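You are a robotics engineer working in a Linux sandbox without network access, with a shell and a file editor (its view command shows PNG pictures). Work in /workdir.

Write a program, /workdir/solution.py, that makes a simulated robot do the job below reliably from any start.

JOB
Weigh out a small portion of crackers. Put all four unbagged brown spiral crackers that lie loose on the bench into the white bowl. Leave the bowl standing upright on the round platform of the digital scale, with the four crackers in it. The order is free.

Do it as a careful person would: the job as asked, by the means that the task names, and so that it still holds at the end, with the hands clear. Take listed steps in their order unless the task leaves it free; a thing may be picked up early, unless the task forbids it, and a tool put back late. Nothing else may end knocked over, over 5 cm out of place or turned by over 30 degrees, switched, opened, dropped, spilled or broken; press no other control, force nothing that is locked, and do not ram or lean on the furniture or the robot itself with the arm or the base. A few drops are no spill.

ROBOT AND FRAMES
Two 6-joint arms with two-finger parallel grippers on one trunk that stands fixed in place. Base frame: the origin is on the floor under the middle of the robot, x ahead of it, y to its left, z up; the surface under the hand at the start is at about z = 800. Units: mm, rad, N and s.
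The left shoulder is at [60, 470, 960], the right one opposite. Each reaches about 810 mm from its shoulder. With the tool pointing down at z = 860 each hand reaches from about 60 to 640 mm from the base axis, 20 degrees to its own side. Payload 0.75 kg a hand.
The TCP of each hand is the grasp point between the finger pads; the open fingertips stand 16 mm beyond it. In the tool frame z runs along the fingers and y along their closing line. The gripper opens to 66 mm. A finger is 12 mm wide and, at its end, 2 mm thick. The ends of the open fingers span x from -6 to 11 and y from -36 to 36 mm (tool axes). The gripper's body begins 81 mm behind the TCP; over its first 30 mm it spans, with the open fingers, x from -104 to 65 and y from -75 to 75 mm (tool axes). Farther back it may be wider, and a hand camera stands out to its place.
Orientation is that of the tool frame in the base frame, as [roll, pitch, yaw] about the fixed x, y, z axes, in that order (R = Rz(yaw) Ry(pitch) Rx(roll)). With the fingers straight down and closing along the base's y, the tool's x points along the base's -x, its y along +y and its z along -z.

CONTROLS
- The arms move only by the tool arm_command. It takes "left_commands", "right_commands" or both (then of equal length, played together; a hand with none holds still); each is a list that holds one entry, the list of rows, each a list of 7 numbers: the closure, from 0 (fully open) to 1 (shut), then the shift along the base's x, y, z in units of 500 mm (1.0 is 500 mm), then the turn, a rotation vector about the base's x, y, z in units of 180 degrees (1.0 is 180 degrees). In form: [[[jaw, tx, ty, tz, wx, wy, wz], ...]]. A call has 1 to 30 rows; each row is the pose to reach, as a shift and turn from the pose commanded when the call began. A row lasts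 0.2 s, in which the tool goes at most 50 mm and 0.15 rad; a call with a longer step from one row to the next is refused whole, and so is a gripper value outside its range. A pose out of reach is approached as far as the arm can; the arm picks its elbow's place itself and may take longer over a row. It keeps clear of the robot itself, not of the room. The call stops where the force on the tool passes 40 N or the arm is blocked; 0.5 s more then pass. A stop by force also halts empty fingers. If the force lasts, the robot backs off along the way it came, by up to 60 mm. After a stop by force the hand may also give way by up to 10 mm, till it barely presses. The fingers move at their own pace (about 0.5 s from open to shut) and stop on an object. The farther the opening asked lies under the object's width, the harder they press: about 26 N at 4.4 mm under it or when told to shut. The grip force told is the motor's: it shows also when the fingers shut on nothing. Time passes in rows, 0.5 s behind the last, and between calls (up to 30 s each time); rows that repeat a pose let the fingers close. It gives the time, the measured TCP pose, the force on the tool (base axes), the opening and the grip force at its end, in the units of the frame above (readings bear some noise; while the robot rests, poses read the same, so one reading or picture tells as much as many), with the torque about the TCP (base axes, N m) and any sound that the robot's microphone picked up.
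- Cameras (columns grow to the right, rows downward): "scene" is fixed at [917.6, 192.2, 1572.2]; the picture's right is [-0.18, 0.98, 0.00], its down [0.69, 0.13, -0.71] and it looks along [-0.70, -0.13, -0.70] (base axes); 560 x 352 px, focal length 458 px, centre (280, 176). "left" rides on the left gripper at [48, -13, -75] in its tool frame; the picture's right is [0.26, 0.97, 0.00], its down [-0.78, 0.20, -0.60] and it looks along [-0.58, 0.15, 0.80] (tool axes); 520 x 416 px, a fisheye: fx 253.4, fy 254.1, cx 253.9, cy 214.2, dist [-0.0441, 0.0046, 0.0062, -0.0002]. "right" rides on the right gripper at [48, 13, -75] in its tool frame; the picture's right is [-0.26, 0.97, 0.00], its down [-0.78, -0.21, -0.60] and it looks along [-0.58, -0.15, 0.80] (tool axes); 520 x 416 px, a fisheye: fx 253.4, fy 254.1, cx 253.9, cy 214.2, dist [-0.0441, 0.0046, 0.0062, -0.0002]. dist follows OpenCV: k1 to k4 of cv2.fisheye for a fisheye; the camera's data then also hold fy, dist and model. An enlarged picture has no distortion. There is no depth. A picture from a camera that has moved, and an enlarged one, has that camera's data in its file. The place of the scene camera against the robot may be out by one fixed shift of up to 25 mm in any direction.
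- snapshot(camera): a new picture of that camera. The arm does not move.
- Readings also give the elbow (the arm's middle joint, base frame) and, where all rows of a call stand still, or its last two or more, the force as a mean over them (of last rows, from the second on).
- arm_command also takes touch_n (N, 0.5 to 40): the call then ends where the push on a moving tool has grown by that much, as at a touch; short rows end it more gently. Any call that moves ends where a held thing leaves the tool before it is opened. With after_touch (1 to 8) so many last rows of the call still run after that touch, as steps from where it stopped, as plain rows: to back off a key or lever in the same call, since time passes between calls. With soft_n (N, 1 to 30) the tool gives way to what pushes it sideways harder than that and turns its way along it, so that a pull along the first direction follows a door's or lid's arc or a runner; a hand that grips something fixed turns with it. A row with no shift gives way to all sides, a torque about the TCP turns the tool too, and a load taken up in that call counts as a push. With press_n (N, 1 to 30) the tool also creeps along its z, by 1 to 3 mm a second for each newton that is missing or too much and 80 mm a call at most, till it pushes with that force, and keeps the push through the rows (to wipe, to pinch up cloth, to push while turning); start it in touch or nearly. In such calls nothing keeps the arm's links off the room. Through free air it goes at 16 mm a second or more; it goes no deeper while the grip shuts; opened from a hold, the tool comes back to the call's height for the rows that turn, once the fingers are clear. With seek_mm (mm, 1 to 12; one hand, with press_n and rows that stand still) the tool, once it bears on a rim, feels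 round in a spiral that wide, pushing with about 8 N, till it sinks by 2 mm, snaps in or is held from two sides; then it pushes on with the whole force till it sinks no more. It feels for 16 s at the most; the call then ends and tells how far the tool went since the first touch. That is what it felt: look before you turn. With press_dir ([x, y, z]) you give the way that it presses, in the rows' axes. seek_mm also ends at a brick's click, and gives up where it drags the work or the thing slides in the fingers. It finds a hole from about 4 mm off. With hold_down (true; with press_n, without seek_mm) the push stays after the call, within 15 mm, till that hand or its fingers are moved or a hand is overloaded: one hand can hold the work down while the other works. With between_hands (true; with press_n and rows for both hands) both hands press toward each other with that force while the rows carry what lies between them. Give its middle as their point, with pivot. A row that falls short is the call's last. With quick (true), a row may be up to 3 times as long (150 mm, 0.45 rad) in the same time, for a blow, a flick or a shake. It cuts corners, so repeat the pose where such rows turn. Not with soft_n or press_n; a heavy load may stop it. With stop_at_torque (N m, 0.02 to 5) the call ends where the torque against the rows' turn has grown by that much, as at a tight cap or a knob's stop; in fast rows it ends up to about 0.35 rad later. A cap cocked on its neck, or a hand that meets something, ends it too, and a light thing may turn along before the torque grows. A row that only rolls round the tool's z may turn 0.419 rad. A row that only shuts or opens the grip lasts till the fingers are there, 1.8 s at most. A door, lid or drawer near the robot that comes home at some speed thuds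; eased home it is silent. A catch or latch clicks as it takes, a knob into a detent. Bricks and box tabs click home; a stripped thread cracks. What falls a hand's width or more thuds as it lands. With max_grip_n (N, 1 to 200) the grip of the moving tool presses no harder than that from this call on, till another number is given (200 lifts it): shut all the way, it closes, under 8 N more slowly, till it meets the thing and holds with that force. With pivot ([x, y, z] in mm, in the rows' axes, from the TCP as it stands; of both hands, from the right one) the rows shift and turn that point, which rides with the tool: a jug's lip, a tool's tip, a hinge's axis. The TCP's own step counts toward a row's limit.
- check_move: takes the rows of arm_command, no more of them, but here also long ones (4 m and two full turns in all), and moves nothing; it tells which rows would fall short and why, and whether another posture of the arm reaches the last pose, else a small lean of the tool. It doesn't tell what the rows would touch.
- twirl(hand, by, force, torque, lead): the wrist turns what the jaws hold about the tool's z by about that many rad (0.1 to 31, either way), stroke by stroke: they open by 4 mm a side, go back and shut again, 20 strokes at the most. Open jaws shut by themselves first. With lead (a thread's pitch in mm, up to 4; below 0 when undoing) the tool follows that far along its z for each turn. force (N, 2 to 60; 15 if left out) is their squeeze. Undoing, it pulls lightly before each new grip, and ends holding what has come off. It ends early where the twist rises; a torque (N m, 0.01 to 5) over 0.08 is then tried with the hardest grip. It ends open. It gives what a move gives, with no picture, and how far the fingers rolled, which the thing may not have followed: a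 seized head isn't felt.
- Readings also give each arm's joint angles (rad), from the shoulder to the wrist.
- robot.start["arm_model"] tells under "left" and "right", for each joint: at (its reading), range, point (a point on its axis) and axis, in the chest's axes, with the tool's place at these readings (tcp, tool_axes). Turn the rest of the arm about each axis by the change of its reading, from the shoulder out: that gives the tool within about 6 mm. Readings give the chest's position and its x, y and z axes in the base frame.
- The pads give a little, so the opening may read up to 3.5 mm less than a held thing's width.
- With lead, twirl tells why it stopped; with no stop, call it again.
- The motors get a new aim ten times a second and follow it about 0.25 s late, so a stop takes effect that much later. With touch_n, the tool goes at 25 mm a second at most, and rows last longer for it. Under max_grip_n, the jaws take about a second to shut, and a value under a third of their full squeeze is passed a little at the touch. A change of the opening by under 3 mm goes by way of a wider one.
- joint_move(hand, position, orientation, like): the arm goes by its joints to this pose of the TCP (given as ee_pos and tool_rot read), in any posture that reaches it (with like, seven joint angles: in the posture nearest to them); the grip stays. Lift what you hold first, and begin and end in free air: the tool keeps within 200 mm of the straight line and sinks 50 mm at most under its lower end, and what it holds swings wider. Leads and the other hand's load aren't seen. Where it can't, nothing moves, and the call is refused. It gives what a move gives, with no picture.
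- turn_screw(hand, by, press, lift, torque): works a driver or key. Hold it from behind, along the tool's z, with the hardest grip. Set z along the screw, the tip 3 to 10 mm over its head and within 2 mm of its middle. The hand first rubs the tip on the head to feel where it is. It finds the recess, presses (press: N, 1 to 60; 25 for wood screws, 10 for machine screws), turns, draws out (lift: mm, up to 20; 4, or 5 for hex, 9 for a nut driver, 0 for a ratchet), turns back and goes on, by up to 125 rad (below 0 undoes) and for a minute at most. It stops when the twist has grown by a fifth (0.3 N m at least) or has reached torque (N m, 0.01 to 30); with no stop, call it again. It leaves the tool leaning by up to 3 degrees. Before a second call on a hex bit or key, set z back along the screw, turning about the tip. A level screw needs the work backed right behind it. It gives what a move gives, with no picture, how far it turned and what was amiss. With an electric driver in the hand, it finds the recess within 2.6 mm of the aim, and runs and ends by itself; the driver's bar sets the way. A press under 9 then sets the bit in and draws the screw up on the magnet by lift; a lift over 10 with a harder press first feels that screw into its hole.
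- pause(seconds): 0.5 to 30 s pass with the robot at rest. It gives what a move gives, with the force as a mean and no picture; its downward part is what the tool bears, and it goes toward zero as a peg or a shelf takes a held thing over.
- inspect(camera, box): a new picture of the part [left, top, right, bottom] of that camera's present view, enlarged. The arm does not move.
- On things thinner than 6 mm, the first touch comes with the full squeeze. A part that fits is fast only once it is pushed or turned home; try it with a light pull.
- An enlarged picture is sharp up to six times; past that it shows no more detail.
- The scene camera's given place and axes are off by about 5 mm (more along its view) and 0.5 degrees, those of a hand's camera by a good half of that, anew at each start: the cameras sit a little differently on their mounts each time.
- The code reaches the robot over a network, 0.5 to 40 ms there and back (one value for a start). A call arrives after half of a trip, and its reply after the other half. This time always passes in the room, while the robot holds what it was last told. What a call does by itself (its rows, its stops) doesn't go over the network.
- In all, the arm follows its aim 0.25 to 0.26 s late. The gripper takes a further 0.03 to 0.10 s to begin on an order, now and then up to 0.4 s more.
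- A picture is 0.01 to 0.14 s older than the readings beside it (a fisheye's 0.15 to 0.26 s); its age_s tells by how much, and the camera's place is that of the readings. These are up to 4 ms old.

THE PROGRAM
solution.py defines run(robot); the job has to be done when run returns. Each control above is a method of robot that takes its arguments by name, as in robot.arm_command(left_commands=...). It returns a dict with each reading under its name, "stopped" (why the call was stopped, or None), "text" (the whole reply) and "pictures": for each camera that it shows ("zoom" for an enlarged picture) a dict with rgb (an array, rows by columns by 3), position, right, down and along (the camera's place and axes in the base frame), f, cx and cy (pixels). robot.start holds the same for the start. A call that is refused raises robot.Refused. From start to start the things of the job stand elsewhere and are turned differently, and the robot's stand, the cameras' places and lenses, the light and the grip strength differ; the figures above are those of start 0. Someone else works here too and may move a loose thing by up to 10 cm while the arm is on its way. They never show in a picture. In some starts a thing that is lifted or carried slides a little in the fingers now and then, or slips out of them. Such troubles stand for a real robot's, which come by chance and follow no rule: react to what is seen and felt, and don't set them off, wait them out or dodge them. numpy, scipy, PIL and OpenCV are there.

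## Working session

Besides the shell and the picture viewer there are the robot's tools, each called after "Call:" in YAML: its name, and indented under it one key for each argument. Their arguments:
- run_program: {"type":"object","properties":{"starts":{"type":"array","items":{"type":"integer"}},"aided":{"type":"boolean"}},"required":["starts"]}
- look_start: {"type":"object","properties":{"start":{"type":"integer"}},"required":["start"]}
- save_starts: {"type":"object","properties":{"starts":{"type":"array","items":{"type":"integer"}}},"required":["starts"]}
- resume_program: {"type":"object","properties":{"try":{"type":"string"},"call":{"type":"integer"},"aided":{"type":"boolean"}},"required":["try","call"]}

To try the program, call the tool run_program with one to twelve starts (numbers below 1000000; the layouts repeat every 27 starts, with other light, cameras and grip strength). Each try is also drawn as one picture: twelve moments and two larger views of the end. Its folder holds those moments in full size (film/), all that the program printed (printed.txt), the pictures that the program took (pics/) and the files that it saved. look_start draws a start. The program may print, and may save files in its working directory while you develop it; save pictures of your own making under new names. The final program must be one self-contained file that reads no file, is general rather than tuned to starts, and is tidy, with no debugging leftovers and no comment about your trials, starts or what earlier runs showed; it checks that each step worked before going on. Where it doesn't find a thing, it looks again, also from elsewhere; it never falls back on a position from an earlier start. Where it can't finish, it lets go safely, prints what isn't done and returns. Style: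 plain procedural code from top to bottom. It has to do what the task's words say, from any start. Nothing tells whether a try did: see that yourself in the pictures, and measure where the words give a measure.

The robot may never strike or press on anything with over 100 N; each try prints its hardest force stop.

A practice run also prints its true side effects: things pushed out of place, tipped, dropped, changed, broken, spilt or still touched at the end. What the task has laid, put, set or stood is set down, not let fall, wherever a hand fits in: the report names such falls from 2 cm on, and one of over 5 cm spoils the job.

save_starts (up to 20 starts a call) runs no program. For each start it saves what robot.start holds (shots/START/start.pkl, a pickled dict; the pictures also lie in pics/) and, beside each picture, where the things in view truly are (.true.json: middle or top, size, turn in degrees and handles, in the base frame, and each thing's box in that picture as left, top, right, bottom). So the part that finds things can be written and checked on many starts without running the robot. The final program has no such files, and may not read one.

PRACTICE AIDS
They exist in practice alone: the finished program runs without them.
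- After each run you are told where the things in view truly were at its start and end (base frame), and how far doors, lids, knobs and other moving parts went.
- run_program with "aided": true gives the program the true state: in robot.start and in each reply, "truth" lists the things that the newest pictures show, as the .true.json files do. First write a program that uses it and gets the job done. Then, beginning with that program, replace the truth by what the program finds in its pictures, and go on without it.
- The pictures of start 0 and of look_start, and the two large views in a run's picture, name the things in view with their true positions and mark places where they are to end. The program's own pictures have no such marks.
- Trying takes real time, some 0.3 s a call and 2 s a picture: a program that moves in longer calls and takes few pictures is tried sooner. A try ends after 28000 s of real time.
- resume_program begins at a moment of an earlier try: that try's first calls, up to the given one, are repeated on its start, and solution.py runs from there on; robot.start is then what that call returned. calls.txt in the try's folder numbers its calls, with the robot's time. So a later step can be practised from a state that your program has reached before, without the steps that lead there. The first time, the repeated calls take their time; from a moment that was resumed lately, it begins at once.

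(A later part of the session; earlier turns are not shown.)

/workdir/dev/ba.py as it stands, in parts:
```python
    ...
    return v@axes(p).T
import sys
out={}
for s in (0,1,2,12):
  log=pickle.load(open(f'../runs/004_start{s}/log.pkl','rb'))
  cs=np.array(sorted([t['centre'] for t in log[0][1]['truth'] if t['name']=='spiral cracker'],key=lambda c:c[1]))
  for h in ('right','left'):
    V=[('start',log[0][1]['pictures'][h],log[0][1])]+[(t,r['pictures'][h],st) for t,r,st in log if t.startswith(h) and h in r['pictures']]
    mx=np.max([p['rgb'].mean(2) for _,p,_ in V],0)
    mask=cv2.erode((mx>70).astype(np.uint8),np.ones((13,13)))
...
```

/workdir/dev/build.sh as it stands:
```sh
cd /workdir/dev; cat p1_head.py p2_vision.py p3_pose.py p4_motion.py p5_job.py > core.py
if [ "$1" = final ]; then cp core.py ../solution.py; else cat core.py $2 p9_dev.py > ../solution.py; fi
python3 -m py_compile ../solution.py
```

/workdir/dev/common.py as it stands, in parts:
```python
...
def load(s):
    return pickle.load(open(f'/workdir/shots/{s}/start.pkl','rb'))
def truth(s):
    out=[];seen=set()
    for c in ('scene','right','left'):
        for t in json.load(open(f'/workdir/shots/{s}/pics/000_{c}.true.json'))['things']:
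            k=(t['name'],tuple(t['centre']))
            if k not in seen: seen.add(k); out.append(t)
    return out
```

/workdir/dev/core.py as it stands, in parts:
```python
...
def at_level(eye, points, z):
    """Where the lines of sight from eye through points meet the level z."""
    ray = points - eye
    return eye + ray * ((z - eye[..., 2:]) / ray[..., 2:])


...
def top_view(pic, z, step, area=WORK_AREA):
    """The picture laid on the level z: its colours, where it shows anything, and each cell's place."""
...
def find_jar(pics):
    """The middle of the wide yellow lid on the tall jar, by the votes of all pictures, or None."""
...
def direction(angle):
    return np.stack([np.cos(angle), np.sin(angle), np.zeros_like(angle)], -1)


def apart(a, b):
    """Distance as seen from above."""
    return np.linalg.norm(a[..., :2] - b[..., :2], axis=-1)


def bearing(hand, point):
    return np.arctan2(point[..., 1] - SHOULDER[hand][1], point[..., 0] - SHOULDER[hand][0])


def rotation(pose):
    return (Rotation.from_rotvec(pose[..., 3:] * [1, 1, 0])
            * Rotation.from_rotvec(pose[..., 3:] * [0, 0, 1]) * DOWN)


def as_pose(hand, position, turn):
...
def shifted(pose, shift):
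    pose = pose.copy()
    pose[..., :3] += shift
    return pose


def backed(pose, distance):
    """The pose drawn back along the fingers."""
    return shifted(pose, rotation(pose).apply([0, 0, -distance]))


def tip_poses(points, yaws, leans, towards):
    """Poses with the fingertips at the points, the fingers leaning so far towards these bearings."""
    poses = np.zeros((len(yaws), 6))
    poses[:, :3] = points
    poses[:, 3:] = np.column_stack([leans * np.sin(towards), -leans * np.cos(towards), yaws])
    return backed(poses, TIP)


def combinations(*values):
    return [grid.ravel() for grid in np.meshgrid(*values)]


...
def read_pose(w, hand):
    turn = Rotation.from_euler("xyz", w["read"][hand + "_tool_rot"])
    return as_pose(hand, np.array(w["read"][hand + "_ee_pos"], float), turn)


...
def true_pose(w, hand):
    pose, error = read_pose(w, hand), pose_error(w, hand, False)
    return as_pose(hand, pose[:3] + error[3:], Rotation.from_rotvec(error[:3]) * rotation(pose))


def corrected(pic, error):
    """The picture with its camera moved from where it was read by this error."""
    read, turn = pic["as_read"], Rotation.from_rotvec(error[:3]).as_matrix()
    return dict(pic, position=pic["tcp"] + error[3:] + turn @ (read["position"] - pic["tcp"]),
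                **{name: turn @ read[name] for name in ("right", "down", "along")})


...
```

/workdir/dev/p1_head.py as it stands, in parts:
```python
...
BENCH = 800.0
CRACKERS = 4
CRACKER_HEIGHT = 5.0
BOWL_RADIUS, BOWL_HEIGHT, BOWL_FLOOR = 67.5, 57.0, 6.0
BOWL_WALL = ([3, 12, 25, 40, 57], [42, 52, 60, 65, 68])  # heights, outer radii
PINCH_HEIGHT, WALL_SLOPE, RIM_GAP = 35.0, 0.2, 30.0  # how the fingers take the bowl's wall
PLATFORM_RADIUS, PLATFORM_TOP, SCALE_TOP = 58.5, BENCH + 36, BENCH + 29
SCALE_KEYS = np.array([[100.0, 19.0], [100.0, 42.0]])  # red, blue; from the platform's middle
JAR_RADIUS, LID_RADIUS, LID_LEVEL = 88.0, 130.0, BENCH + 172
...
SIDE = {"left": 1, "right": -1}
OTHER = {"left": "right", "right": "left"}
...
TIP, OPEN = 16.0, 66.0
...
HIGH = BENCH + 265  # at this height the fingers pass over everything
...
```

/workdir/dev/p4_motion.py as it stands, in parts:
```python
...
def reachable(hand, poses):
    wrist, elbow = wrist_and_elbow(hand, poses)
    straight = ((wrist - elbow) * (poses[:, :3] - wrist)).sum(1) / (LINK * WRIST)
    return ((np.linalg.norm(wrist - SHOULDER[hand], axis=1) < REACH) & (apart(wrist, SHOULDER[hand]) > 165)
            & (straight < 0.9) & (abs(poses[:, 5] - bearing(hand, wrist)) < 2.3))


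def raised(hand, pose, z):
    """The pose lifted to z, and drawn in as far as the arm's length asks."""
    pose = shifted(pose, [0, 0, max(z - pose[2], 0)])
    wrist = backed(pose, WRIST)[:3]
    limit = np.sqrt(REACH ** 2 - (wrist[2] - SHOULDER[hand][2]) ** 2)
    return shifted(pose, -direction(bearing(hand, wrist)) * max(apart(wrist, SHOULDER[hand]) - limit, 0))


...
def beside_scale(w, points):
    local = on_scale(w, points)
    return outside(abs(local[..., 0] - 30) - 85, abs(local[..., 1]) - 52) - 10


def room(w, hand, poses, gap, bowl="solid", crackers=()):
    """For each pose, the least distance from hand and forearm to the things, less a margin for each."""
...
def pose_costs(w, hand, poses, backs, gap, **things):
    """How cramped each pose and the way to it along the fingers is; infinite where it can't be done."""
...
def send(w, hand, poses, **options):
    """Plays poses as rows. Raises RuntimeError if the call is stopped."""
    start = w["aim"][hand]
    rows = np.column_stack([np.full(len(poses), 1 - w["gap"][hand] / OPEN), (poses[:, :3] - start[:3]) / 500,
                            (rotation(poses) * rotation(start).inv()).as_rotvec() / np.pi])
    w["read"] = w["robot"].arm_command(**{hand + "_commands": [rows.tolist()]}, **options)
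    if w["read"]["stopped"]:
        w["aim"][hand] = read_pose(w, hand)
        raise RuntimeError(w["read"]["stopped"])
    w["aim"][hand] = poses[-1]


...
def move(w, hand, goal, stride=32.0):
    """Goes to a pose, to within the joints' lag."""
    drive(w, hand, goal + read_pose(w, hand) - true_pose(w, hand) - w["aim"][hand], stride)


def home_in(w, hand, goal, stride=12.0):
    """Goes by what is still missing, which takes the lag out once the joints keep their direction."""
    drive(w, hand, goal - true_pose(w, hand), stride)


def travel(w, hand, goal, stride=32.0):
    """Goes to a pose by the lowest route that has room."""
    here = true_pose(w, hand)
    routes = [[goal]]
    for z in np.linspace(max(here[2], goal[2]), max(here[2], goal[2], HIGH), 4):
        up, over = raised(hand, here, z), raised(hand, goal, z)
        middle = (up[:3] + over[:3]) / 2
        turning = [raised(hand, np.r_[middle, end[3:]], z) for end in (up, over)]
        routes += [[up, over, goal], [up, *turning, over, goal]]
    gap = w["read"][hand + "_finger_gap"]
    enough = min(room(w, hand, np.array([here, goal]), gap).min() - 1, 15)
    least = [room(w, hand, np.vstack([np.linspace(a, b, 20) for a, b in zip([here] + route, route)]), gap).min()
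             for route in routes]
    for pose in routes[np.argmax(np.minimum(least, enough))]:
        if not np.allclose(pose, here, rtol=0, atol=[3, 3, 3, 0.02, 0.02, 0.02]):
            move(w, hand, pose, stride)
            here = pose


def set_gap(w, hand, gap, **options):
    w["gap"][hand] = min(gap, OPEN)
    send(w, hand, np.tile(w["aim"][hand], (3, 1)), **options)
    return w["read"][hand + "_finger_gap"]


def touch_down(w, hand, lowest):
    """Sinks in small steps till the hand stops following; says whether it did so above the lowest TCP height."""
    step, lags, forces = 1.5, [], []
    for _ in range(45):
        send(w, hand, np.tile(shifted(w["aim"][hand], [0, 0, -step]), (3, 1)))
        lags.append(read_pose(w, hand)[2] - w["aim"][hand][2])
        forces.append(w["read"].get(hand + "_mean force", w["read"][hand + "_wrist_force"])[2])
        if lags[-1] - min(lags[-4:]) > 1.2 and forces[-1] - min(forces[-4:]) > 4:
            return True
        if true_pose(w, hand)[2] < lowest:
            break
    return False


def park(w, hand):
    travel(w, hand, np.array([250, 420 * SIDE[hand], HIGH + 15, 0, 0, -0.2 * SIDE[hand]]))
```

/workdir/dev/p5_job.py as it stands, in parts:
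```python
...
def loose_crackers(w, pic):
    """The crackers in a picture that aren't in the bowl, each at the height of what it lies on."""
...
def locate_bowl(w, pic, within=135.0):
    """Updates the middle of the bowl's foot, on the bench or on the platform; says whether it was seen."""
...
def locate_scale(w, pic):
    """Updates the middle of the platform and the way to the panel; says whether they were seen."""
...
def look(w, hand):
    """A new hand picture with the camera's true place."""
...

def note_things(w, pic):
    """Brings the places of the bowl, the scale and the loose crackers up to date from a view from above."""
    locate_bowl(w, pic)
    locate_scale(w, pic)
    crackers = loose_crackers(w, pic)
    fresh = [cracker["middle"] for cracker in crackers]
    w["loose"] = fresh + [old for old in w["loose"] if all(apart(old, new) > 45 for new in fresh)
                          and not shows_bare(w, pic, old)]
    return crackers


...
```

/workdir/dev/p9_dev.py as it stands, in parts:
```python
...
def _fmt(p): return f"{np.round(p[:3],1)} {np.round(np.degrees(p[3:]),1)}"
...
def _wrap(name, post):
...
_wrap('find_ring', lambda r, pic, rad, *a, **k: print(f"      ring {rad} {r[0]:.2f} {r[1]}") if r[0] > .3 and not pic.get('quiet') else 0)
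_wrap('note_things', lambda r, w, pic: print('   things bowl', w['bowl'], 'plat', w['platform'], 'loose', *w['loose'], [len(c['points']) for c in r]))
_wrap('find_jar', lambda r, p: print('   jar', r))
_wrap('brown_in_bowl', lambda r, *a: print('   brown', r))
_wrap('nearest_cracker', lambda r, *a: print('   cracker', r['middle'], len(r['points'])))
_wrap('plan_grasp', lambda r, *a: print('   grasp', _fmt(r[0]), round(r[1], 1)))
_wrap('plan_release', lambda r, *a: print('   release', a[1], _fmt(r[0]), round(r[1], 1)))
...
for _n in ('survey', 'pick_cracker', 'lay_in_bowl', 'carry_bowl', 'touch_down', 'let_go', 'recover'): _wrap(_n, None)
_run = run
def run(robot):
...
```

View /tmp/m.png

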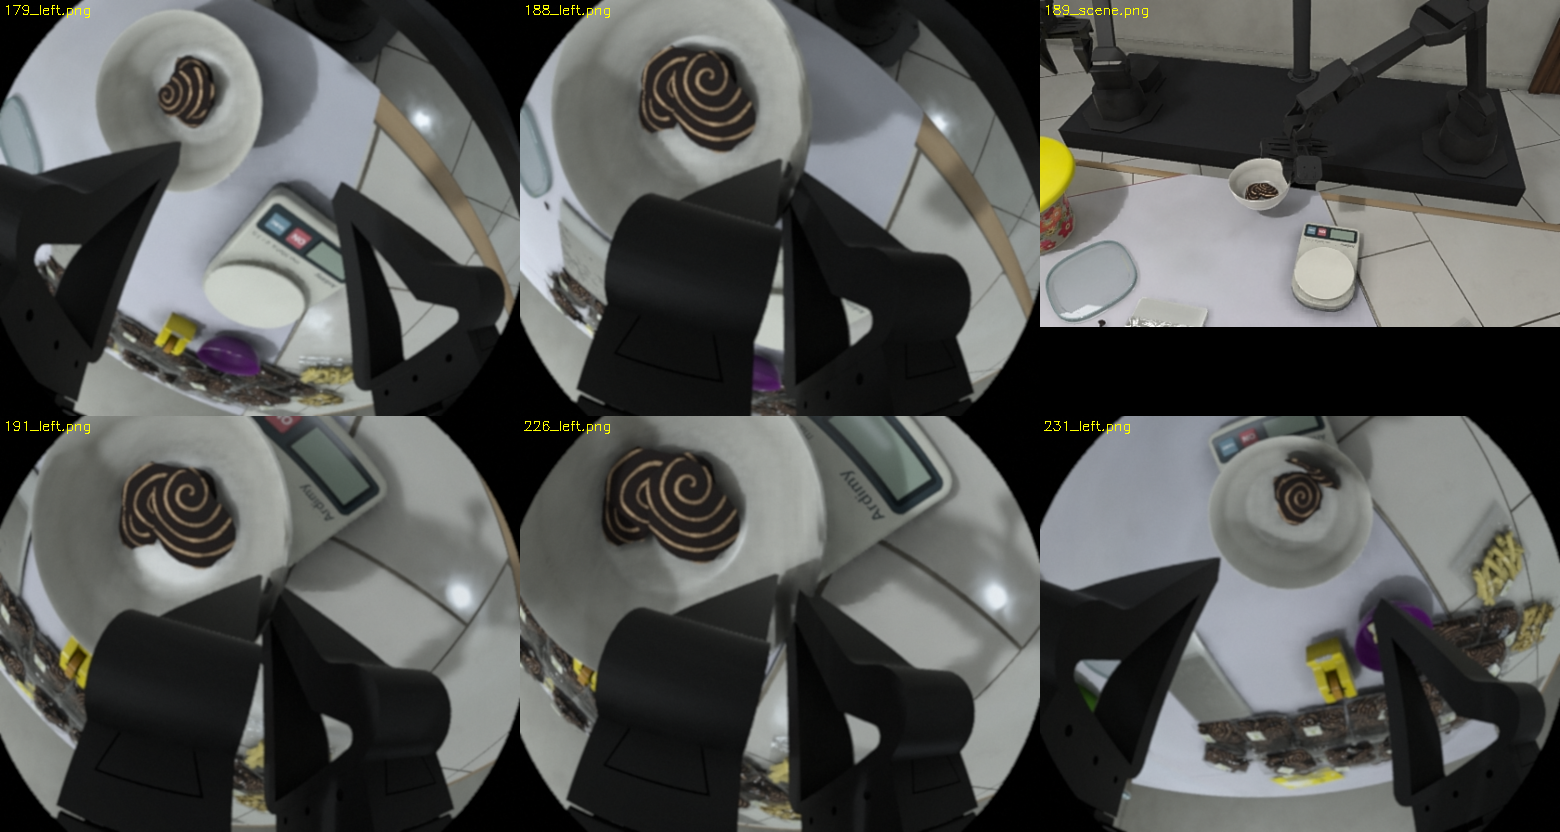

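```bash
cd /workdir/dev; python3 - <<'E'
s=open('p4_motion.py').read()
s=s.replace('''        if lags[-1] - min(lags[-4:]) > 1.2 and forces[-1] - min(forces[-4:]) > 4:
            return True
''','''        for steps, lag, force in ((4, 1.2, 4.0), (7, 4.0, 2.5)):
            if lags[-1] - min(lags[-steps:]) > lag and forces[-1] - min(forces[-steps:]) > force:
                return True
''')
s=s.replace('''def travel(w, hand''','''def rise(w, hand, z, stride):
    """Lifts the hand till it truly is at this height."""
    goal = raised(hand, true_pose(w, hand), z)
    for _ in range(4):
        if true_pose(w, hand)[2] < z - 4:
            home_in(w, hand, goal, stride)


def travel(w, hand''')
s=s.replace('''def touch_down(w, hand, lowest):
    """Sinks in small steps till the hand stops following; says whether it did so above the lowest TCP height."""
    step''','''def touch_down(w, hand, goal):
    """Sinks on to a pose, at last in small steps till the hand stops following; says whether it was borne."""
    for height in (14, 7):
        home_in(w, hand, shifted(goal, [0, 0, height]), 5.0)
    step''').replace("[2] < lowest:","[2] < goal[2] - 14:")
open('p4_motion.py','w').write(s)

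s=open('p5_job.py').read()
head=s[:s.index('def note_things')]
new='''def scene(w):
    return w["robot"].snapshot(camera="scene")["pictures"]["scene"]


def note_things(w, pic):
    """Brings the places of the bowl, the scale and the loose crackers up to date from a view from above."""
    locate_bowl(w, pic)
    locate_scale(w, pic)
    fresh = loose_crackers(w, pic)
    w["loose"] = fresh + [old for old in w["loose"] if nearest_cracker(fresh, old["middle"], 45) is None
                          and not shows_bare(w, pic, old["middle"])]
    return fresh


def nearest_cracker(crackers, place, within):
    close = [cracker for cracker in crackers if apart(cracker["middle"], place) < within]
    return min(close, key=lambda cracker: apart(cracker["middle"], place), default=None)


def shows_bare(w, pic, place):
    """Whether the picture shows that no cracker lies at this place."""
    colours, seen, _ = top_view(pic, place[2], 3.0, (place[:2] - 24, place[:2] + 24))
    hidden = w["bowl"] is not None and apart(
        at_level(pic["position"], place, w["bowl"][2] + BOWL_HEIGHT), w["bowl"]) < BOWL_RADIUS + 20
    return seen.all() and not hidden and np.mean(colours[..., 1] < 0.45) < 0.1


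def look_at(w, hand, point, distance):
    """Points the fingers at a place from that far and takes a picture; after a setback, from another side."""
    ahead = bearing(hand, point)
    yaws, leans, towards = combinations(ahead + np.arange(-1.5, 1.6, 0.5), np.arange(0, 0.95, 0.1),
                                        ahead + np.arange(-3, 4) * np.pi / 3)
    poses = backed(tip_poses(point, yaws, leans, towards), distance)
    costs = pose_costs(w, hand, poses, [0], OPEN + 20) + 8 * leans ** 2
    costs += (yaws - ahead - (0, 1, -1)[w["setbacks"] % 3]) ** 2
    if not np.isfinite(costs.min()):
        raise RuntimeError(f"the {hand} hand can't get a view of {np.round(point)}")
    park(w, OTHER[hand])
    travel(w, hand, poses[costs.argmin()])
    return look(w, hand)


def survey(w, wide):
    """Looks over the bench afresh with the scene camera, then with each hand from several high places."""
    stations = [(260, 170, 0.0), (400, 190, -0.5), (390, 370, 0.0)]
    if wide:
        stations += [(330, 590, 0.5), (480, 400, -1.2), (330, 100, -1.8), (200, 60, -0.6)]
        for hand in SIDE:
            park(w, hand)
    pics = [scene(w)]
    w.update(loose=[], bowl=None)
    note_things(w, pics[0])
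    for hand in SIDE:
        rise(w, hand, HIGH - 5, 32.0)
        for x, y, yaw in stations:
            travel(w, hand, np.array([x, y * SIDE[hand], HIGH, 0, 0, yaw * SIDE[hand]]))
            pics.append(look(w, hand))
        park(w, hand)
        pics.append(look(w, hand))
    pics = [corrected(pic, w["errors"][pic["view"]]) if "view" in pic else pic for pic in pics]
    for pic in pics[1:]:
        note_things(w, pic)
    w["jar"] = find_jar(pics)


# ---------------------------------------------------------------- the crackers

def plan_grasp(w, hand, cracker):
    """The cheapest pose across the cracker's narrow side with both fingertips level: cost, pose and lean."""
    middle = cracker["middle"]
    yaws, leans = combinations(bearing(hand, middle) + np.arange(-2.2, 2.25, 0.1), np.arange(-0.72, 0.73, 0.08))
    across = (cracker["points"] - middle) @ direction(yaws + np.pi / 2).T
    along = (cracker["points"] - middle) @ direction(yaws).T
    strip = np.where(abs(along) < 10, across, 0)
    widths = np.ptp(across, axis=0)
    points = middle + direction(yaws + np.pi / 2) * ((strip.max(0) + strip.min(0)) / 2)[:, None]
    points += direction(yaws) * np.clip(15 * leans, -4, 4)[:, None]
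    points[:, 2] = middle[2] - CRACKER_HEIGHT / 2 + 6 * abs(np.sin(leans))
    poses = tip_poses(points, yaws, leans, yaws)
    others = [other["middle"] for other in w["loose"] if 35 < apart(other["middle"], middle) < 120]
    costs = pose_costs(w, hand, poses, [1, 40, 80], OPEN, crackers=others)
    costs += (widths - widths.min()) / 3 + np.maximum(np.ptp(strip, axis=0) - 52, 0) + 14 * leans ** 2
    for place, yaw in w["missed"]:
        costs += 5 * (apart(place, middle) < 30) * (abs(np.sin(yaws - yaw)) < 0.3)
    return costs.min(), poses[costs.argmin()], leans[costs.argmin()]


def plan_release(w, hand, held_lean, gap):
    """The cheapest pose that holds a cracker just over those in the bowl: cost, pose and the way in from the rim."""
    ahead = bearing(hand, w["bowl"])
    yaws, leans, aside = combinations(ahead + np.arange(-2.0, 2.1, 0.25), np.arange(-0.64, 0.65, 0.08), [0, 6, 12])
    points = w["bowl"] + direction(yaws) * (aside * np.sign(leans))[:, None]
    pile = BOWL_FLOOR + 6 + 4.5 * min(w["in_bowl"], CRACKERS - 1)
    points[:, 2] += pile + 25 * abs(np.sin(leans - held_lean))
    poses = tip_poses(points, yaws, leans, yaws)
    costs = pose_costs(w, hand, poses, [0, 30, 60, 90], gap + 10, bowl="hollow")
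    costs += 12 * (leans - held_lean) ** 2 + 4 * leans ** 2 + aside / 8 + 0.3 * abs(yaws - w["aim"][hand][5])
    return costs.min(), poses[costs.argmin()], (BOWL_HEIGHT + 20 - pile) / np.cos(leans[costs.argmin()])


def hand_for_cracker(w, cracker):
    """The cost of bringing this cracker to the bowl, and the hand that does it best."""
    options = []
    for hand in SIDE:
        cost, _, lean = plan_grasp(w, hand, cracker)
        options.append((cost + plan_release(w, hand, lean, 45)[0] + apart(cracker["middle"], w["bowl"]) / 100, hand))
    return min(options)


def forget_cracker(w, place):
    w["loose"] = [other for other in w["loose"] if apart(other["middle"], place) > 20]


def check_cracker_held(w, hand):
    if w["read"][hand + "_finger_gap"] < 20:
        raise RuntimeError("the cracker isn't held across its width")


def pick_cracker(w, hand, place):
    """Takes up the cracker near this place; returns the lean at which the hand holds it level."""
    forget_cracker(w, place)
    cracker = nearest_cracker(note_things(w, look_at(w, hand, place, 160)), place, 40)
    if cracker is None:
        raise RuntimeError("the cracker isn't where it was last seen")
    cost, grasp, lean = plan_grasp(w, hand, cracker)
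    if not np.isfinite(cost):
        raise RuntimeError(f"the {hand} hand has no room at the cracker")
    travel(w, hand, backed(grasp, 80))
    place = cracker["middle"]
    for back in (55, 25):
        home_in(w, hand, backed(grasp, back))
        pic = look(w, hand)
        seen = nearest_cracker(loose_crackers(w, pic), place, 40) or {"middle": place}
        if apart(seen["middle"], place) > 14 or shows_bare(w, pic, place):
            raise RuntimeError("the cracker isn't under the hand")
        grasp, place = shifted(grasp, seen["middle"] - place), seen["middle"]
    w["missed"].append((place, grasp[5]))
    if not touch_down(w, hand, grasp):
        raise RuntimeError("the fingers didn't meet the bench")
    touch = true_pose(w, hand)
    w["holding"] = ("cracker", touch)
    set_gap(w, hand, 0, max_grip_n=CRACKER_GRIP)
    check_cracker_held(w, hand)
    forget_cracker(w, cracker["middle"])
    rise(w, hand, touch[2] + 22, 10.0)
    check_cracker_held(w, hand)
    w["missed"].pop()
    return lean


def carry_cracker(w, hand, goal):
    """Keeps the cracker close over the bench as far as the way is free, then lifts it to the goal."""
    here = true_pose(w, hand)
    way = np.linspace(here, np.r_[goal[:2], here[2], goal[3:]], 40)
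    gaps = room(w, hand, way, 45)
    free = np.logical_and.accumulate(gaps > np.minimum(np.maximum.accumulate(gaps) - 2, 40))
    if apart(way[free][-1], here) > 15:
        home_in(w, hand, way[free][-1], 22.0)
    up = raised(hand, way[free][-1], goal[2])
    way = np.vstack([np.linspace(way[free][-1], up, 10), np.linspace(up, goal, 20)])
    gaps = room(w, hand, way, 45)
    if gaps.min() < min(gaps[0], gaps[-1], 10) - 2:
        move(w, hand, backed(way[0], 80), 14.0)
        travel(w, hand, backed(goal, 30), 22.0)
    rise(w, hand, goal[2], 18.0)
    home_in(w, hand, goal, 22.0)
    check_cracker_held(w, hand)


def brown_in_bowl(w, pic):
    """The area of cracker that shows on the bowl's floor."""
    colours, seen, places = top_view(pic, w["bowl"][2] + 12, 2.0, (w["bowl"][:2] - 60, w["bowl"][:2] + 60))
    red, _, blue = np.moveaxis(cv2.blur(colours, (5, 5)), 2, 0)
    return 4 * np.sum(seen & (apart(places, w["bowl"]) < 58) & (blue < 0.45) & (red > 1.15 * blue))


def check_bowl(w, hand):
    """Looks into the bowl and round it, and corrects the count of crackers in it."""
    pic = look_at(w, hand, w["bowl"], 180)
    if not locate_bowl(w, pic):
        w["bowl"] = None
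        raise RuntimeError("the bowl isn't where it was last seen")
    note_things(w, pic)
    w["in_bowl"] = min(w["in_bowl"], max(CRACKERS - len(w["loose"]), 0)) if brown_in_bowl(w, pic) > 400 else 0


def lay_in_bowl(w, hand, held_lean):
    gap = w["read"][hand + "_finger_gap"]
    for _ in range(4):
        planned = w["bowl"]
        cost, release, way_in = plan_release(w, hand, held_lean, gap)
        if not np.isfinite(cost):
            raise RuntimeError(f"the {hand} hand can't reach into the bowl")
        carry_cracker(w, hand, backed(release, way_in))
        if not locate_bowl(w, look(w, hand), 110) and not locate_bowl(w, look_at(w, hand, planned, 130)):
            locate_bowl(w, scene(w))
        elif apart(w["bowl"], planned) < 15:
            break
    else:
        raise RuntimeError("the bowl isn't under the hand")
    release = shifted(release, w["bowl"] - planned)
    for back in (way_in - 20, 16, 0):
        home_in(w, hand, backed(release, back), 9.0)
    check_cracker_held(w, hand)
    let_go(w, hand, 10)
    w["in_bowl"] += 1
    check_bowl(w, hand)


def let_go(w, hand, wider):
    """Opens the fingers by so much, draws them back and opens them fully."""
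    set_gap(w, hand, w["read"][hand + "_finger_gap"] + wider)
    w["holding"] = None
    move(w, hand, backed(true_pose(w, hand), 90), 12.0)
    set_gap(w, hand, OPEN)


# ---------------------------------------------------------------- the bowl

def rim_poses(foot, sides, flips):
    """Poses that pinch the bowl's wall at these bearings from its middle, the fingers along the wall."""
    points = foot + direction(sides) * (np.interp(PINCH_HEIGHT, *BOWL_WALL) - 1) + [0, 0, PINCH_HEIGHT]
    return tip_poses(points, sides + flips, np.full(len(sides), WALL_SLOPE), sides + np.pi)


def plan_carry(w, hand, goal):
    """The cheapest way to take the bowl by its rim and stand it at the goal: cost and the two poses."""
    turns, flips = combinations(np.arange(-1.8, 1.9, 0.2), [-np.pi / 2, -1.5 * np.pi])
    takes, leaves = (rim_poses(foot, bearing(hand, foot) + np.pi + turns, flips) for foot in (w["bowl"], goal))
    first, last = (pose_costs(w, hand, poses, [0, 40, 80], RIM_GAP, bowl="held")
                   + np.where(reachable(hand, shifted(poses, [0, 0, 60])), turns ** 2, np.inf)
                   for poses in (takes, leaves))
    costs = np.where(flips[:, None] == flips, first[:, None] + last + (takes[:, 5:] - leaves[:, 5]) ** 2, np.inf)
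    take, leave = np.unravel_index(costs.argmin(), costs.shape)
    return costs.min(), takes[take], leaves[leave]


def hand_for_bowl(w, goal):
    """The cost of carrying the bowl to the goal, and the hand that does it best."""
    return min((plan_carry(w, hand, goal)[0], hand) for hand in SIDE)


def take_bowl(w, hand, goal):
    """Pinches the bowl's wall; returns the pose that will stand the bowl's middle at the goal."""
    check_bowl(w, hand)
    planned = w["bowl"]
    cost, take, leave = plan_carry(w, hand, goal)
    if not np.isfinite(cost):
        raise RuntimeError(f"the {hand} hand can't carry the bowl there")
    travel(w, hand, backed(take, 100))
    home_in(w, hand, backed(take, 70))
    if not locate_bowl(w, look(w, hand), 110) or apart(w["bowl"], planned) > 15:
        raise RuntimeError("the bowl isn't under the hand")
    take = shifted(take, w["bowl"] - planned)
    w["gap"][hand] = RIM_GAP
    for back in (40, 14, 0):
        home_in(w, hand, backed(take, back), 9.0)
    w["holding"] = ("bowl", take)
    if not 0.8 < set_gap(w, hand, 0, max_grip_n=200) < 9:
        raise RuntimeError("the bowl's wall isn't between the fingers")
    locate_bowl(w, look(w, hand), 25)
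    take = true_pose(w, hand)
    turn = Rotation.from_rotvec([0, 0, leave[5] - take[5]])
    return as_pose(hand, goal + turn.apply(take[:3] - w["bowl"]), turn * rotation(take))


def set_down(w, hand, pose, level):
    """Carries what the hand holds at this level to a pose, and lets go once it is borne there."""
    rise(w, hand, level, 10.0)
    home_in(w, hand, raised(hand, pose, level), 18.0)
    if not touch_down(w, hand, pose):
        raise RuntimeError("nothing bears what was to be set down")
    let_go(w, hand, 22)


def stand_on_scale(w, hand):
    note_things(w, look_at(w, hand, w["platform"], 150))
    planned = w["platform"]
    leave = take_bowl(w, hand, planned)
    set_down(w, hand, shifted(leave, w["platform"] - planned), leave[2] + 20)
    w["bowl"] = w["platform"]
    check_bowl(w, hand)


def bowl_on_scale(w):
    return w["bowl"] is not None and w["bowl"][2] > BENCH + 1


def shift_bowl(w, cost_of):
    """Moves the bowl to a free place on the bench if that makes the next step much easier; says whether it did."""
    present = cost_of(w)
    if present < 12:
        return False
    nearest = min([w["bowl"][0], w["platform"][0] - 110] + [cracker["middle"][0] + 40 for cracker in w["loose"]])
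    options = []
    for x, y in zip(*combinations(nearest + np.arange(0, 81, 40), np.arange(-160, 161, 40))):
        spot = np.array([x, y, BENCH])
        if beside_scale(w, spot) > BOWL_RADIUS + 20 and nearest_cracker(w["loose"], spot, 115) is None:
            cost, hand = hand_for_bowl(w, spot)
            options.append((cost + cost_of(dict(w, bowl=spot)) + apart(spot, w["bowl"]) / 100, hand, x, y))
    if not options or not min(options)[0] + 4 < present:
        return False
    _, hand, x, y = min(options)
    spot = np.array([x, y, BENCH])
    leave = take_bowl(w, hand, spot)
    past_scale = beside_scale(w, np.linspace(w["bowl"], spot, 20)).min() < BOWL_RADIUS + 10
    set_down(w, hand, leave, leave[2] + 22 + past_scale * (PLATFORM_TOP - BENCH))
    w["bowl"] = spot
    check_bowl(w, hand)
    return True


# ---------------------------------------------------------------- the job

def recover(w):
    """Puts back what is still held, frees the hand and looks at where things have got to."""
    hand = w["active"]
    here = true_pose(w, hand)
    thing, taken_at = w["holding"] or (None, None)
    if thing and w["read"][hand + "_finger_gap"] > 0.8 and w["read"][hand + "_finger_force"] > 2:
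        level = here[2]
        if thing == "cracker" and apart(here, taken_at) > 20:
            level = max(level, w["bowl"][2] + BOWL_HEIGHT + TIP + 25)
        set_down(w, hand, taken_at, level)
        here = taken_at
    elif thing or here[2] < BENCH + 130:
        let_go(w, hand, 22)
    if w["bowl"] is None or w["platform"] is None:
        return
    known = len(w["loose"])
    note_things(w, look_at(w, hand, np.r_[here[:2], BENCH], 200))
    if thing == "cracker" and len(w["loose"]) <= known and apart(here, w["bowl"]) < BOWL_RADIUS + 30:
        w["in_bowl"] += 1
    if thing == "bowl":
        w["bowl"] = None


def next_step(w):
    """Does what comes next; returns False when nothing is left to do."""
    unseen = w["bowl"] is None or w["platform"] is None
    if unseen or not w["loose"] and w["in_bowl"] < CRACKERS and w["surveys"] < 3:
        w["surveys"] += 1
        survey(w, wide=w["surveys"] > 1)
        return w["surveys"] < 6
    for cracker in sorted(w["loose"], key=lambda cracker: apart(cracker["middle"], w["bowl"])):
        cost, hand = hand_for_cracker(w, cracker)
        if not bowl_on_scale(w) and hand_for_cracker(dict(w, bowl=w["platform"]), cracker)[0] < min(cost - 0.5, 12):
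            continue
        if shift_bowl(w, lambda world: hand_for_cracker(world, cracker)[0]):
            return True
        if np.isfinite(cost):
            lay_in_bowl(w, hand, pick_cracker(w, hand, cracker["middle"]))
            return True
    if bowl_on_scale(w) and apart(w["bowl"], w["platform"]) < CENTRED:
        return False
    if not shift_bowl(w, lambda world: hand_for_bowl(world, w["platform"])[0]):
        stand_on_scale(w, hand_for_bowl(w, w["platform"])[1])
    return True


def attempt(action, w, *arguments):
    """Runs an action; a setback is printed and gives None."""
    try:
        return action(w, *arguments)
    except (RuntimeError, w["robot"].Refused) as setback:
        print("Setback:", setback)
        w["setbacks"] += 1


def run(robot):
    w = {"robot": robot, "read": robot.start, "gap": {hand: OPEN for hand in SIDE}, "active": "left",
         "holding": None, "looks": 0, "views": [], "features": [], "marks": [], "errors": np.zeros((0, 6)),
         "bowl": None, "platform": None, "jar": None, "loose": [], "in_bowl": 0,
         "missed": [], "setbacks": 0, "surveys": 0}
    w["aim"] = {hand: read_pose(w, hand) for hand in SIDE}
    for _ in range(30):
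        more = attempt(next_step, w)
        if more is False:
            break
        if more is None:
            attempt(recover, w)
        if w["holding"]:
            attempt(recover, w)
        if w["holding"]:
            attempt(let_go, w, w["active"], 22)
    for hand in SIDE:
        attempt(park, w, hand)
    if w["in_bowl"] < CRACKERS:
        print(f"Not done: only {w['in_bowl']} of the {CRACKERS} crackers are known to be in the bowl.")
    if not bowl_on_scale(w):
        print("Not done: the bowl isn't seen standing on the scale's platform.")
    elif w["in_bowl"] == CRACKERS:
        print("Done: the bowl stands on the scale with the four crackers in it.")
'''
open('p5_job.py','w').write(head+new)
s=open('p4_motion.py').read()
s=s.replace('''    start = w["aim"][hand]
    rows''','''    w["active"], start = hand, w["aim"][hand]
    rows''')
s=s.replace('''    travel(w, hand, np.array([250, 420 * SIDE[hand], HIGH + 15, 0, 0, -0.2 * SIDE[hand]]))
''','''    rest = np.array([250, 420 * SIDE[hand], HIGH + 15, 0, 0, -0.2 * SIDE[hand]])
    if np.linalg.norm((true_pose(w, hand) - rest)[:3]) > 40:
        travel(w, hand, rest)
''')
open('p4_motion.py','w').write(s)
s=open('p1_head.py').read()
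s=s.replace("CRACKER_HEIGHT = 5.0\n","CRACKER_HEIGHT = 5.0\nCRACKER_GRIP = 200  # N\n").replace("SCALE_KEYS =","CENTRED = 13.0  # within this of the platform's middle, the bowl's whole foot is on it\nSCALE_KEYS =")
open('p1_head.py','w').write(s)
s=open('p9_dev.py').read()
s=s.replace("*w['loose'],","*[c['middle'] for c in w['loose']],")
s=s.replace("_wrap('nearest_cracker', lambda r, *a: print('   cracker', r['middle'], len(r['points'])))\n","_wrap('nearest_cracker', lambda r, c, p, within: print('   cracker', r and (r['middle'], len(r['points']))) if within == 40 else 0)\n")
import re
a=s.index("_wrap('plan_grasp'"); b=s.index("_run = run")
s=s[:a]+'''import sys
def _top(): return not sys._getframe(3).f_code.co_name.startswith(('hand_for', '<genexpr'))
_wrap('plan_grasp', lambda r, *a: print('   grasp', _fmt(r[1]), round(r[0], 1)) if _top() else 0)
_wrap('plan_release', lambda r, *a: print('   release', a[1], _fmt(r[1]), round(r[0], 1)) if _top() else 0)
_wrap('plan_carry', lambda r, *a: print('   carry', a[1], _fmt(r[1]), _fmt(r[2]), round(r[0], 1)) if _top() else 0)
_wrap('hand_for_cracker', lambda r, w, c: print('   option', c['middle'], w['bowl'], round(r[0], 1), r[1]))
for _n in ('survey', 'pick_cracker', 'lay_in_bowl', 'take_bowl', 'set_down', 'touch_down', 'let_go', 'recover', 'check_bowl'): _wrap(_n, None)
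'''+s[b:]
open('p9_dev.py','w').write(s)
E
sh build.sh; cat > t_plan.py <<'E'
import sys,time; sys.path.insert(0,'.')
from common import *
import core as C
from multiprocessing import Pool
def world(s):
    T=truth(s); st=load(s)
    w={'read':st,'missed':[],'in_bowl':1,'loose':[],'jar':None}
    w['aim']={h:C.read_pose(w,h) for h in C.SIDE}
    g=np.mgrid[-29:30,-22:23].reshape(2,-1).T; g=g[(g[:,0]/28)**2+(g[:,1]/21)**2<1]
    for t in T:
        c=np.array(t['centre'],float)
        if t['name']=='spiral cracker':
            a=np.radians(t.get('turn',t.get('yaw',0))); R=np.array([[np.cos(a),-np.sin(a)],[np.sin(a),np.cos(a)]])
            p=np.c_[g@R.T+c[:2],np.full(len(g),802.5)]; w['loose'].append({'middle':p.mean(0),'points':p})
        if t['name']=='weighing bowl': w['bowl']=np.r_[c[:2],800.]
        if t['name']=='round scale platform': w['platform']=np.r_[c[:2],836.]
        if t['name']=='digital scale': sc=c
        if t['name']=='bucket lid': w['jar']=c
    w['panel']=np.arctan2(*(sc-w['platform'])[1::-1])
    return w
def f(s):
    w=world(s); t=time.process_time()
    o=[]
    for c in w['loose']:
        a=C.hand_for_cracker(w,c); b=C.hand_for_cracker(dict(w,bowl=w['platform']),c)
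        o.append(f"{c['middle'][:2].astype(int)} {a[1][0]}{a[0]:.1f}/{b[1][0]}{b[0]:.1f}")
    b=C.hand_for_bowl(w,w['platform'])
    return f"{s} bowl {w['bowl'][:2]} {b[1][0]}{b[0]:.1f} | "+'  '.join(o)+f" {time.process_time()-t:.1f}s"
if __name__=='__main__':
    print(truth(0)[0])
    for r in Pool(4).map(f,range(27)): print(r)
E
python3 t_plan.py; nproc
```

```text
{'name': 'spiral cracker', 'centre': [474.0, -95.0, 802.0], 'size': [57.0, 41.0, 5.0], 'yaw': -157.0, 'tilt': 0, 'foot_top_z': [800.0, 805.0], 'box': [162, 266, 184, 291]}
0 bowl [335.   4.] l1.2 | [474 -95] r2.2/l15.2  [ 287 -144] r2.4/l9.6  [ 334 -284] r3.7/linf  [411 404] l4.5/l2.7 3.6s
1 bowl [445.  10.] l1.1 | [ 525 -124] r4.8/linf  [ 392 -117] r5.7/l9.7  [ 441 -198] r5.1/linf  [381 353] l6.1/l4.1 3.1s
2 bowl [319.   4.] l1.2 | [499 -81] r3.3/l12.2  [ 305 -168] r2.8/l11.4  [ 318 -258] r3.1/linf  [467 345] l4.2/l2.2 4.1s
3 bowl [ 330. -148.] r1.1 | [ 440 -279] r2.7/r10.2  [ 274 -313] r2.4/r10.7  [ 404 -429] r4.8/r12.3  [387 264] l16.3/l6.0 3.6s
4 bowl [332. -54.] l1.2 | [467 -98] r2.6/l14.7  [ 313 -245] r2.4/linf  [ 384 -174] r4.0/l18.9  [453 415] l7.4/l3.2 4.0s
5 bowl [425. -46.] l1.1 | [ 467 -174] r2.0/linf  [ 377 -205] r2.6/linf  [ 277 -222] r3.1/l19.3  [430 238] l7.3/l3.2 3.8s
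6 bowl [360.   0.] l1.1 | [490  -3] l9.7/l6.8  [ 265 -125] r2.4/l5.2  [ 278 -217] r2.9/l18.2  [354 346] l4.6/l3.0 3.9s
7 bowl [339. -89.] l1.1 | [ 479 -174] r3.9/r20.8  [ 445 -236] r2.7/r20.0  [ 357 -333] r2.8/r20.7  [308 272] l7.6/l5.2 3.7s
8 bowl [373.  -7.] l1.1 | [ 479 -139] r2.5/linf  [ 304 -162] r2.6/l9.0  [ 391 -241] r3.4/linf  [321 273] l5.0/l2.9 3.7s
9 bowl [345. -32.] l1.1 | [ 467 -104] r1.9/l14.3  [ 379 -152] r4.5/l14.2  [ 389 -303] r3.6/linf  [472 374] l5.9/l3.5 3.4s
10 bowl [360. -56.] l1.2 | [ 479 -139] r2.0/linf  [ 300 -250] r2.5/linf  [ 397 -290] r4.6/linf  [401 402] l6.8/l2.9 3.8s
11 bowl [314. -98.] l1.2 | [ 451 -126] r1.8/l16.6  [ 271 -257] r2.1/r20.7  [ 333 -320] r4.2/r23.4  [391 364] l8.1/l3.0 4.0s
12 bowl [254. -52.] l1.2 | [ 399 -176] r2.4/r19.6  [ 223 -225] r2.2/l17.0  [ 321 -294] r3.7/r21.6  [257 311] l4.3/l2.9 4.2s
13 bowl [341. -27.] l1.1 | [ 445 -171] r2.5/linf  [ 315 -176] r2.0/l16.3  [ 285 -311] r3.3/linf  [455 313] l5.0/l2.7 3.9s
14 bowl [394. -69.] l1.2 | [540 -93] r2.4/linf  [ 321 -246] r2.6/linf  [ 425 -222] r1.9/linf  [500 273] l8.0/l3.9 3.2s
15 bowl [362. -30.] l1.1 | [ 471 -174] r2.8/linf  [ 294 -156] r2.2/l10.2  [ 389 -283] r3.2/linf  [408 381] l5.4/l3.2 3.5s
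16 bowl [336. -63.] l1.2 | [ 482 -173] r2.2/linf  [ 323 -201] r2.1/l21.9  [ 305 -315] r3.6/linf  [379 331] l6.7/l3.6 3.9s
17 bowl [304. -36.] l1.2 | [ 485 -103] r2.4/l15.7  [ 373 -175] r1.9/l17.5  [ 289 -303] r3.2/linf  [311 284] l4.6/l3.6 3.8s
18 bowl [419. -44.] l1.1 | [ 540 -178] r2.6/linf  [ 437 -240] r2.8/linf  [ 337 -289] r3.1/linf  [460 268] l6.7/l3.7 3.2s
19 bowl [410.   0.] l1.1 | [547 -97] r5.9/linf  [ 402 -112] r4.5/l13.4  [ 356 -253] r3.8/linf  [425 342] l5.1/l3.6 3.1s
20 bowl [346. -34.] l1.1 | [ 416 -174] r2.0/r19.6  [ 281 -207] r2.6/l12.5  [ 327 -299] r3.0/r20.9  [371 341] l5.2/l2.8 4.0s
21 bowl [373. -48.] l1.1 | [ 374 -256] r2.9/linf  [ 375 -157] r4.6/l16.9  [ 278 -250] r2.7/linf  [458 395] l6.9/l3.6 3.9s
22 bowl [418. -31.] l1.1 | [537 -81] r4.4/linf  [ 421 -164] r3.0/linf  [ 413 -243] r3.6/linf  [336 289] l6.4/l4.5 3.0s
23 bowl [368.  14.] l1.1 | [ 442 -125] r3.2/l12.8  [ 306 -137] r2.9/l11.2  [ 280 -272] r4.2/linf  [457 449] l5.6/l3.7 3.9s
24 bowl [343.  -3.] l1.1 | [ 381 -117] r4.6/l10.6  [ 324 -206] r2.5/l18.4  [ 248 -153] r2.4/l7.4  [247 373] l5.1/l3.8 4.3s
25 bowl [265. -74.] l1.2 | [ 450 -124] r2.6/l12.3  [ 271 -299] r2.7/r21.0  [ 294 -199] r3.2/l18.4  [427 239] l5.2/l5.6 4.6s
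26 bowl [360. -50.] l1.1 | [ 496 -148] r2.1/linf  [ 322 -192] r2.4/l12.4  [ 282 -335] r3.9/linf  [334 296] l5.9/l3.2 3.7s
2
```

Call:
run_program:
  starts: [0,1,2,3]
  aided: true

```text
start 0: the program ran to its end; ended at 317 s after 227 calls; force stops 1, the hardest at 40 N; side effects: none; picture: runs/010_start0/film.png
truly, at the start (base frame, mm): spiral cracker middle [474.0, -95.0, 802.0], turned -157.0 degrees; weighing bowl middle [335.0, 4.0, 828.0], turned 20.0 degrees; spiral cracker middle [287.0, -144.0, 803.0], turned 173.0 degrees; spiral cracker middle [334.0, -285.0, 803.0], turned -28.0 degrees; spiral cracker middle [412.0, 405.0, 803.0], turned -31.0 degrees; round scale platform middle [480.0, 170.0, 831.0], turned -90.0 degrees; power key middle [380.0, 151.0, 826.0], slid to -0.0 (shut 0.0, open 2.0); tare key middle [380.0, 128.0, 826.0], slid to -0.0 (shut 0.0, open 2.0); digital scale middle [450.0, 170.0, 814.0], turned -90.0 degrees; label bowl middle [672.0, 243.0, 822.0], turned -90.0 degrees; snack label middle [676.0, 241.0, 810.0], turned -112.0 degrees; see-through lid middle [563.0, -291.0, 806.0], turned -42.0 degrees
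truly, at the end (base frame, mm): spiral cracker middle [487.0, 160.0, 842.0], turned -178.0 degrees; weighing bowl middle [482.0, 163.0, 864.0], turned 16.0 degrees; spiral cracker middle [480.0, 127.0, 855.0], turned 163.0 degrees; spiral cracker middle [492.0, 163.0, 847.0], turned -25.0 degrees; spiral cracker middle [489.0, 161.0, 853.0], turned -25.0 degrees; round scale platform middle [480.0, 169.0, 831.0], turned -90.0 degrees; bucket lid middle [472.0, -472.0, 981.0], turned -90.0 degrees; round flowered jar middle [469.0, -468.0, 886.0], turned 110.0 degrees; power key middle [380.0, 151.0, 826.0], slid to -0.0 (shut 0.0, open 2.0); tare key middle [380.0, 128.0, 826.0], slid to -0.0 (shut 0.0, open 2.0); digital scale middle [450.0, 170.0, 814.0], turned -90.0 degrees; see-through lid middle [563.0, -291.0, 806.0], turned -42.0 degrees
truly, parts that move: power key slides from 0 (shut) to 2 (open) mm: -0 at the start, -0 to -0 on the way, -0 at the end; tare key slides from 0 (shut) to 2 (open) mm: -0 at the start, -0 to -0 on the way, -0 at the end; tape roll turns from 0 (shut) to 360 (open) degrees: 0 at the start, 0 to 0 on the way, 0 at the end

start 1: the program ran to its end; ended at 241 s after 173 calls; force stops 0; side effects: none; picture: runs/010_start1/film.png
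truly, at the start (base frame, mm): spiral cracker middle [525.0, -125.0, 802.0], turned 176.0 degrees; weighing bowl middle [445.0, 10.0, 828.0], turned -164.0 degrees; spiral cracker middle [392.0, -117.0, 803.0], turned 159.0 degrees; spiral cracker middle [441.0, -199.0, 803.0], turned 43.0 degrees; spiral cracker middle [381.0, 353.0, 803.0], turned 67.0 degrees; round scale platform middle [530.0, 170.0, 831.0], turned -90.0 degrees; power key middle [430.0, 151.0, 826.0], slid to -0.0 (shut 0.0, open 2.0); tare key middle [430.0, 128.0, 826.0], slid to -0.0 (shut 0.0, open 2.0); digital scale middle [500.0, 170.0, 814.0], turned -90.0 degrees; bucket lid middle [522.0, -472.0, 981.0], turned -90.0 degrees; see-through lid middle [613.0, -291.0, 806.0], turned -42.0 degrees; round flowered jar middle [519.0, -468.0, 886.0], turned 110.0 degrees; cracker crumb middle [695.0, -226.0, 803.0], turned -90.0 degrees
truly, at the end (base frame, mm): spiral cracker middle [526.0, 168.0, 847.0], turned -118.0 degrees; weighing bowl middle [529.0, 170.0, 864.0], turned -161.0 degrees; spiral cracker middle [526.0, 171.0, 842.0], turned -132.0 degrees; spiral cracker middle [537.0, 175.0, 851.0], turned 48.0 degrees; spiral cracker middle [532.0, 170.0, 858.0], turned -3.0 degrees; round scale platform middle [530.0, 170.0, 831.0], turned -90.0 degrees; bucket lid middle [522.0, -472.0, 981.0], turned -90.0 degrees; round flowered jar middle [519.0, -468.0, 886.0], turned 110.0 degrees; power key middle [430.0, 151.0, 826.0], slid to -0.0 (shut 0.0, open 2.0); tare key middle [430.0, 128.0, 826.0], slid to -0.0 (shut 0.0, open 2.0); digital scale middle [500.0, 170.0, 814.0], turned -90.0 degrees
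truly, parts that move: power key slides from 0 (shut) to 2 (open) mm: -0 at the start, -0 to -0 on the way, -0 at the end; tare key slides from 0 (shut) to 2 (open) mm: -0 at the start, -0 to -0 on the way, -0 at the end; tape roll turns from 0 (shut) to 360 (open) degrees: 0 at the start, 0 to 0 on the way, 0 at the end

start 2: the program ran to its end; ended at 476 s after 315 calls; force stops 2, the hardest at 40 N; side effects: none; picture: runs/010_start2/film.png
truly, at the start (base frame, mm): spiral cracker middle [499.0, -81.0, 802.0], turned 158.0 degrees; weighing bowl middle [319.0, 4.0, 828.0], turned 71.0 degrees; spiral cracker middle [305.0, -169.0, 803.0], turned -36.0 degrees; spiral cracker middle [318.0, -259.0, 803.0], turned 76.0 degrees; spiral cracker middle [467.0, 345.0, 803.0], turned -56.0 degrees; round scale platform middle [480.0, 170.0, 831.0], turned -90.0 degrees; tare key middle [380.0, 128.0, 826.0], slid to -0.0 (shut 0.0, open 2.0); power key middle [380.0, 151.0, 826.0], slid to -0.0 (shut 0.0, open 2.0); digital scale middle [450.0, 170.0, 814.0], turned -90.0 degrees; bucket lid middle [472.0, -472.0, 981.0], turned -90.0 degrees
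truly, at the end (base frame, mm): spiral cracker middle [476.0, 167.0, 842.0], turned -140.0 degrees; weighing bowl middle [479.0, 166.0, 864.0], turned 78.0 degrees; spiral cracker middle [473.0, 161.0, 852.0], turned 50.0 degrees; spiral cracker middle [478.0, 168.0, 847.0], turned 101.0 degrees; spiral cracker middle [483.0, 167.0, 858.0], turned -59.0 degrees; round scale platform middle [480.0, 169.0, 831.0], turned -90.0 degrees; bucket lid middle [472.0, -472.0, 981.0], turned -90.0 degrees; round flowered jar middle [469.0, -468.0, 886.0], turned 110.0 degrees; power key middle [380.0, 151.0, 826.0], slid to -0.0 (shut 0.0, open 2.0); tare key middle [380.0, 128.0, 826.0], slid to -0.0 (shut 0.0, open 2.0); digital scale middle [450.0, 170.0, 814.0], turned -90.0 degrees; see-through lid middle [571.0, -300.0, 806.0], turned -42.0 degrees
truly, parts that move: tare key slides from 0 (shut) to 2 (open) mm: -0 at the start, -0 to -0 on the way, -0 at the end; power key slides from 0 (shut) to 2 (open) mm: -0 at the start, -0 to -0 on the way, -0 at the end; tape roll turns from 0 (shut) to 360 (open) degrees: 0 at the start, 0 to 0 on the way, 0 at the end

start 3: the program ran to its end; ended at 239 s after 170 calls; force stops 0; side effects: none; picture: runs/010_start3/film.png
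truly, at the start (base frame, mm): spiral cracker middle [440.0, -279.0, 802.0], turned -50.0 degrees; weighing bowl middle [330.0, -148.0, 828.0], turned 176.0 degrees; spiral cracker middle [274.0, -313.0, 803.0], turned -21.0 degrees; spiral cracker middle [404.0, -429.0, 803.0], turned 60.0 degrees; spiral cracker middle [387.0, 264.0, 803.0], turned 0.0 degrees; round scale platform middle [480.0, 20.0, 831.0], turned -90.0 degrees; power key middle [380.0, 1.0, 826.0], slid to -0.0 (shut 0.0, open 2.0); tare key middle [380.0, -22.0, 826.0], slid to -0.0 (shut 0.0, open 2.0); digital scale middle [450.0, 20.0, 814.0], turned -90.0 degrees; bucket lid middle [472.0, -622.0, 981.0], turned -90.0 degrees; see-through lid middle [563.0, -441.0, 806.0], turned -42.0 degrees
truly, at the end (base frame, mm): spiral cracker middle [471.0, 8.0, 842.0], turned 27.0 degrees; weighing bowl middle [468.0, 8.0, 864.0], turned 176.0 degrees; spiral cracker middle [470.0, 9.0, 847.0], turned 27.0 degrees; spiral cracker middle [472.0, 11.0, 854.0], turned 58.0 degrees; spiral cracker middle [475.0, -7.0, 854.0], turned -27.0 degrees; round scale platform middle [480.0, 21.0, 831.0], turned -90.0 degrees; bucket lid middle [472.0, -622.0, 981.0], turned -90.0 degrees; round flowered jar middle [469.0, -618.0, 886.0], turned 110.0 degrees; see-through lid middle [563.0, -441.0, 806.0], turned -42.0 degrees
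truly, parts that move: power key slides from 0 (shut) to 2 (open) mm: -0 at the start, -0 to -0 on the way, -0 at the end; tare key slides from 0 (shut) to 2 (open) mm: -0 at the start, -0 to -0 on the way, -0 at the end
```

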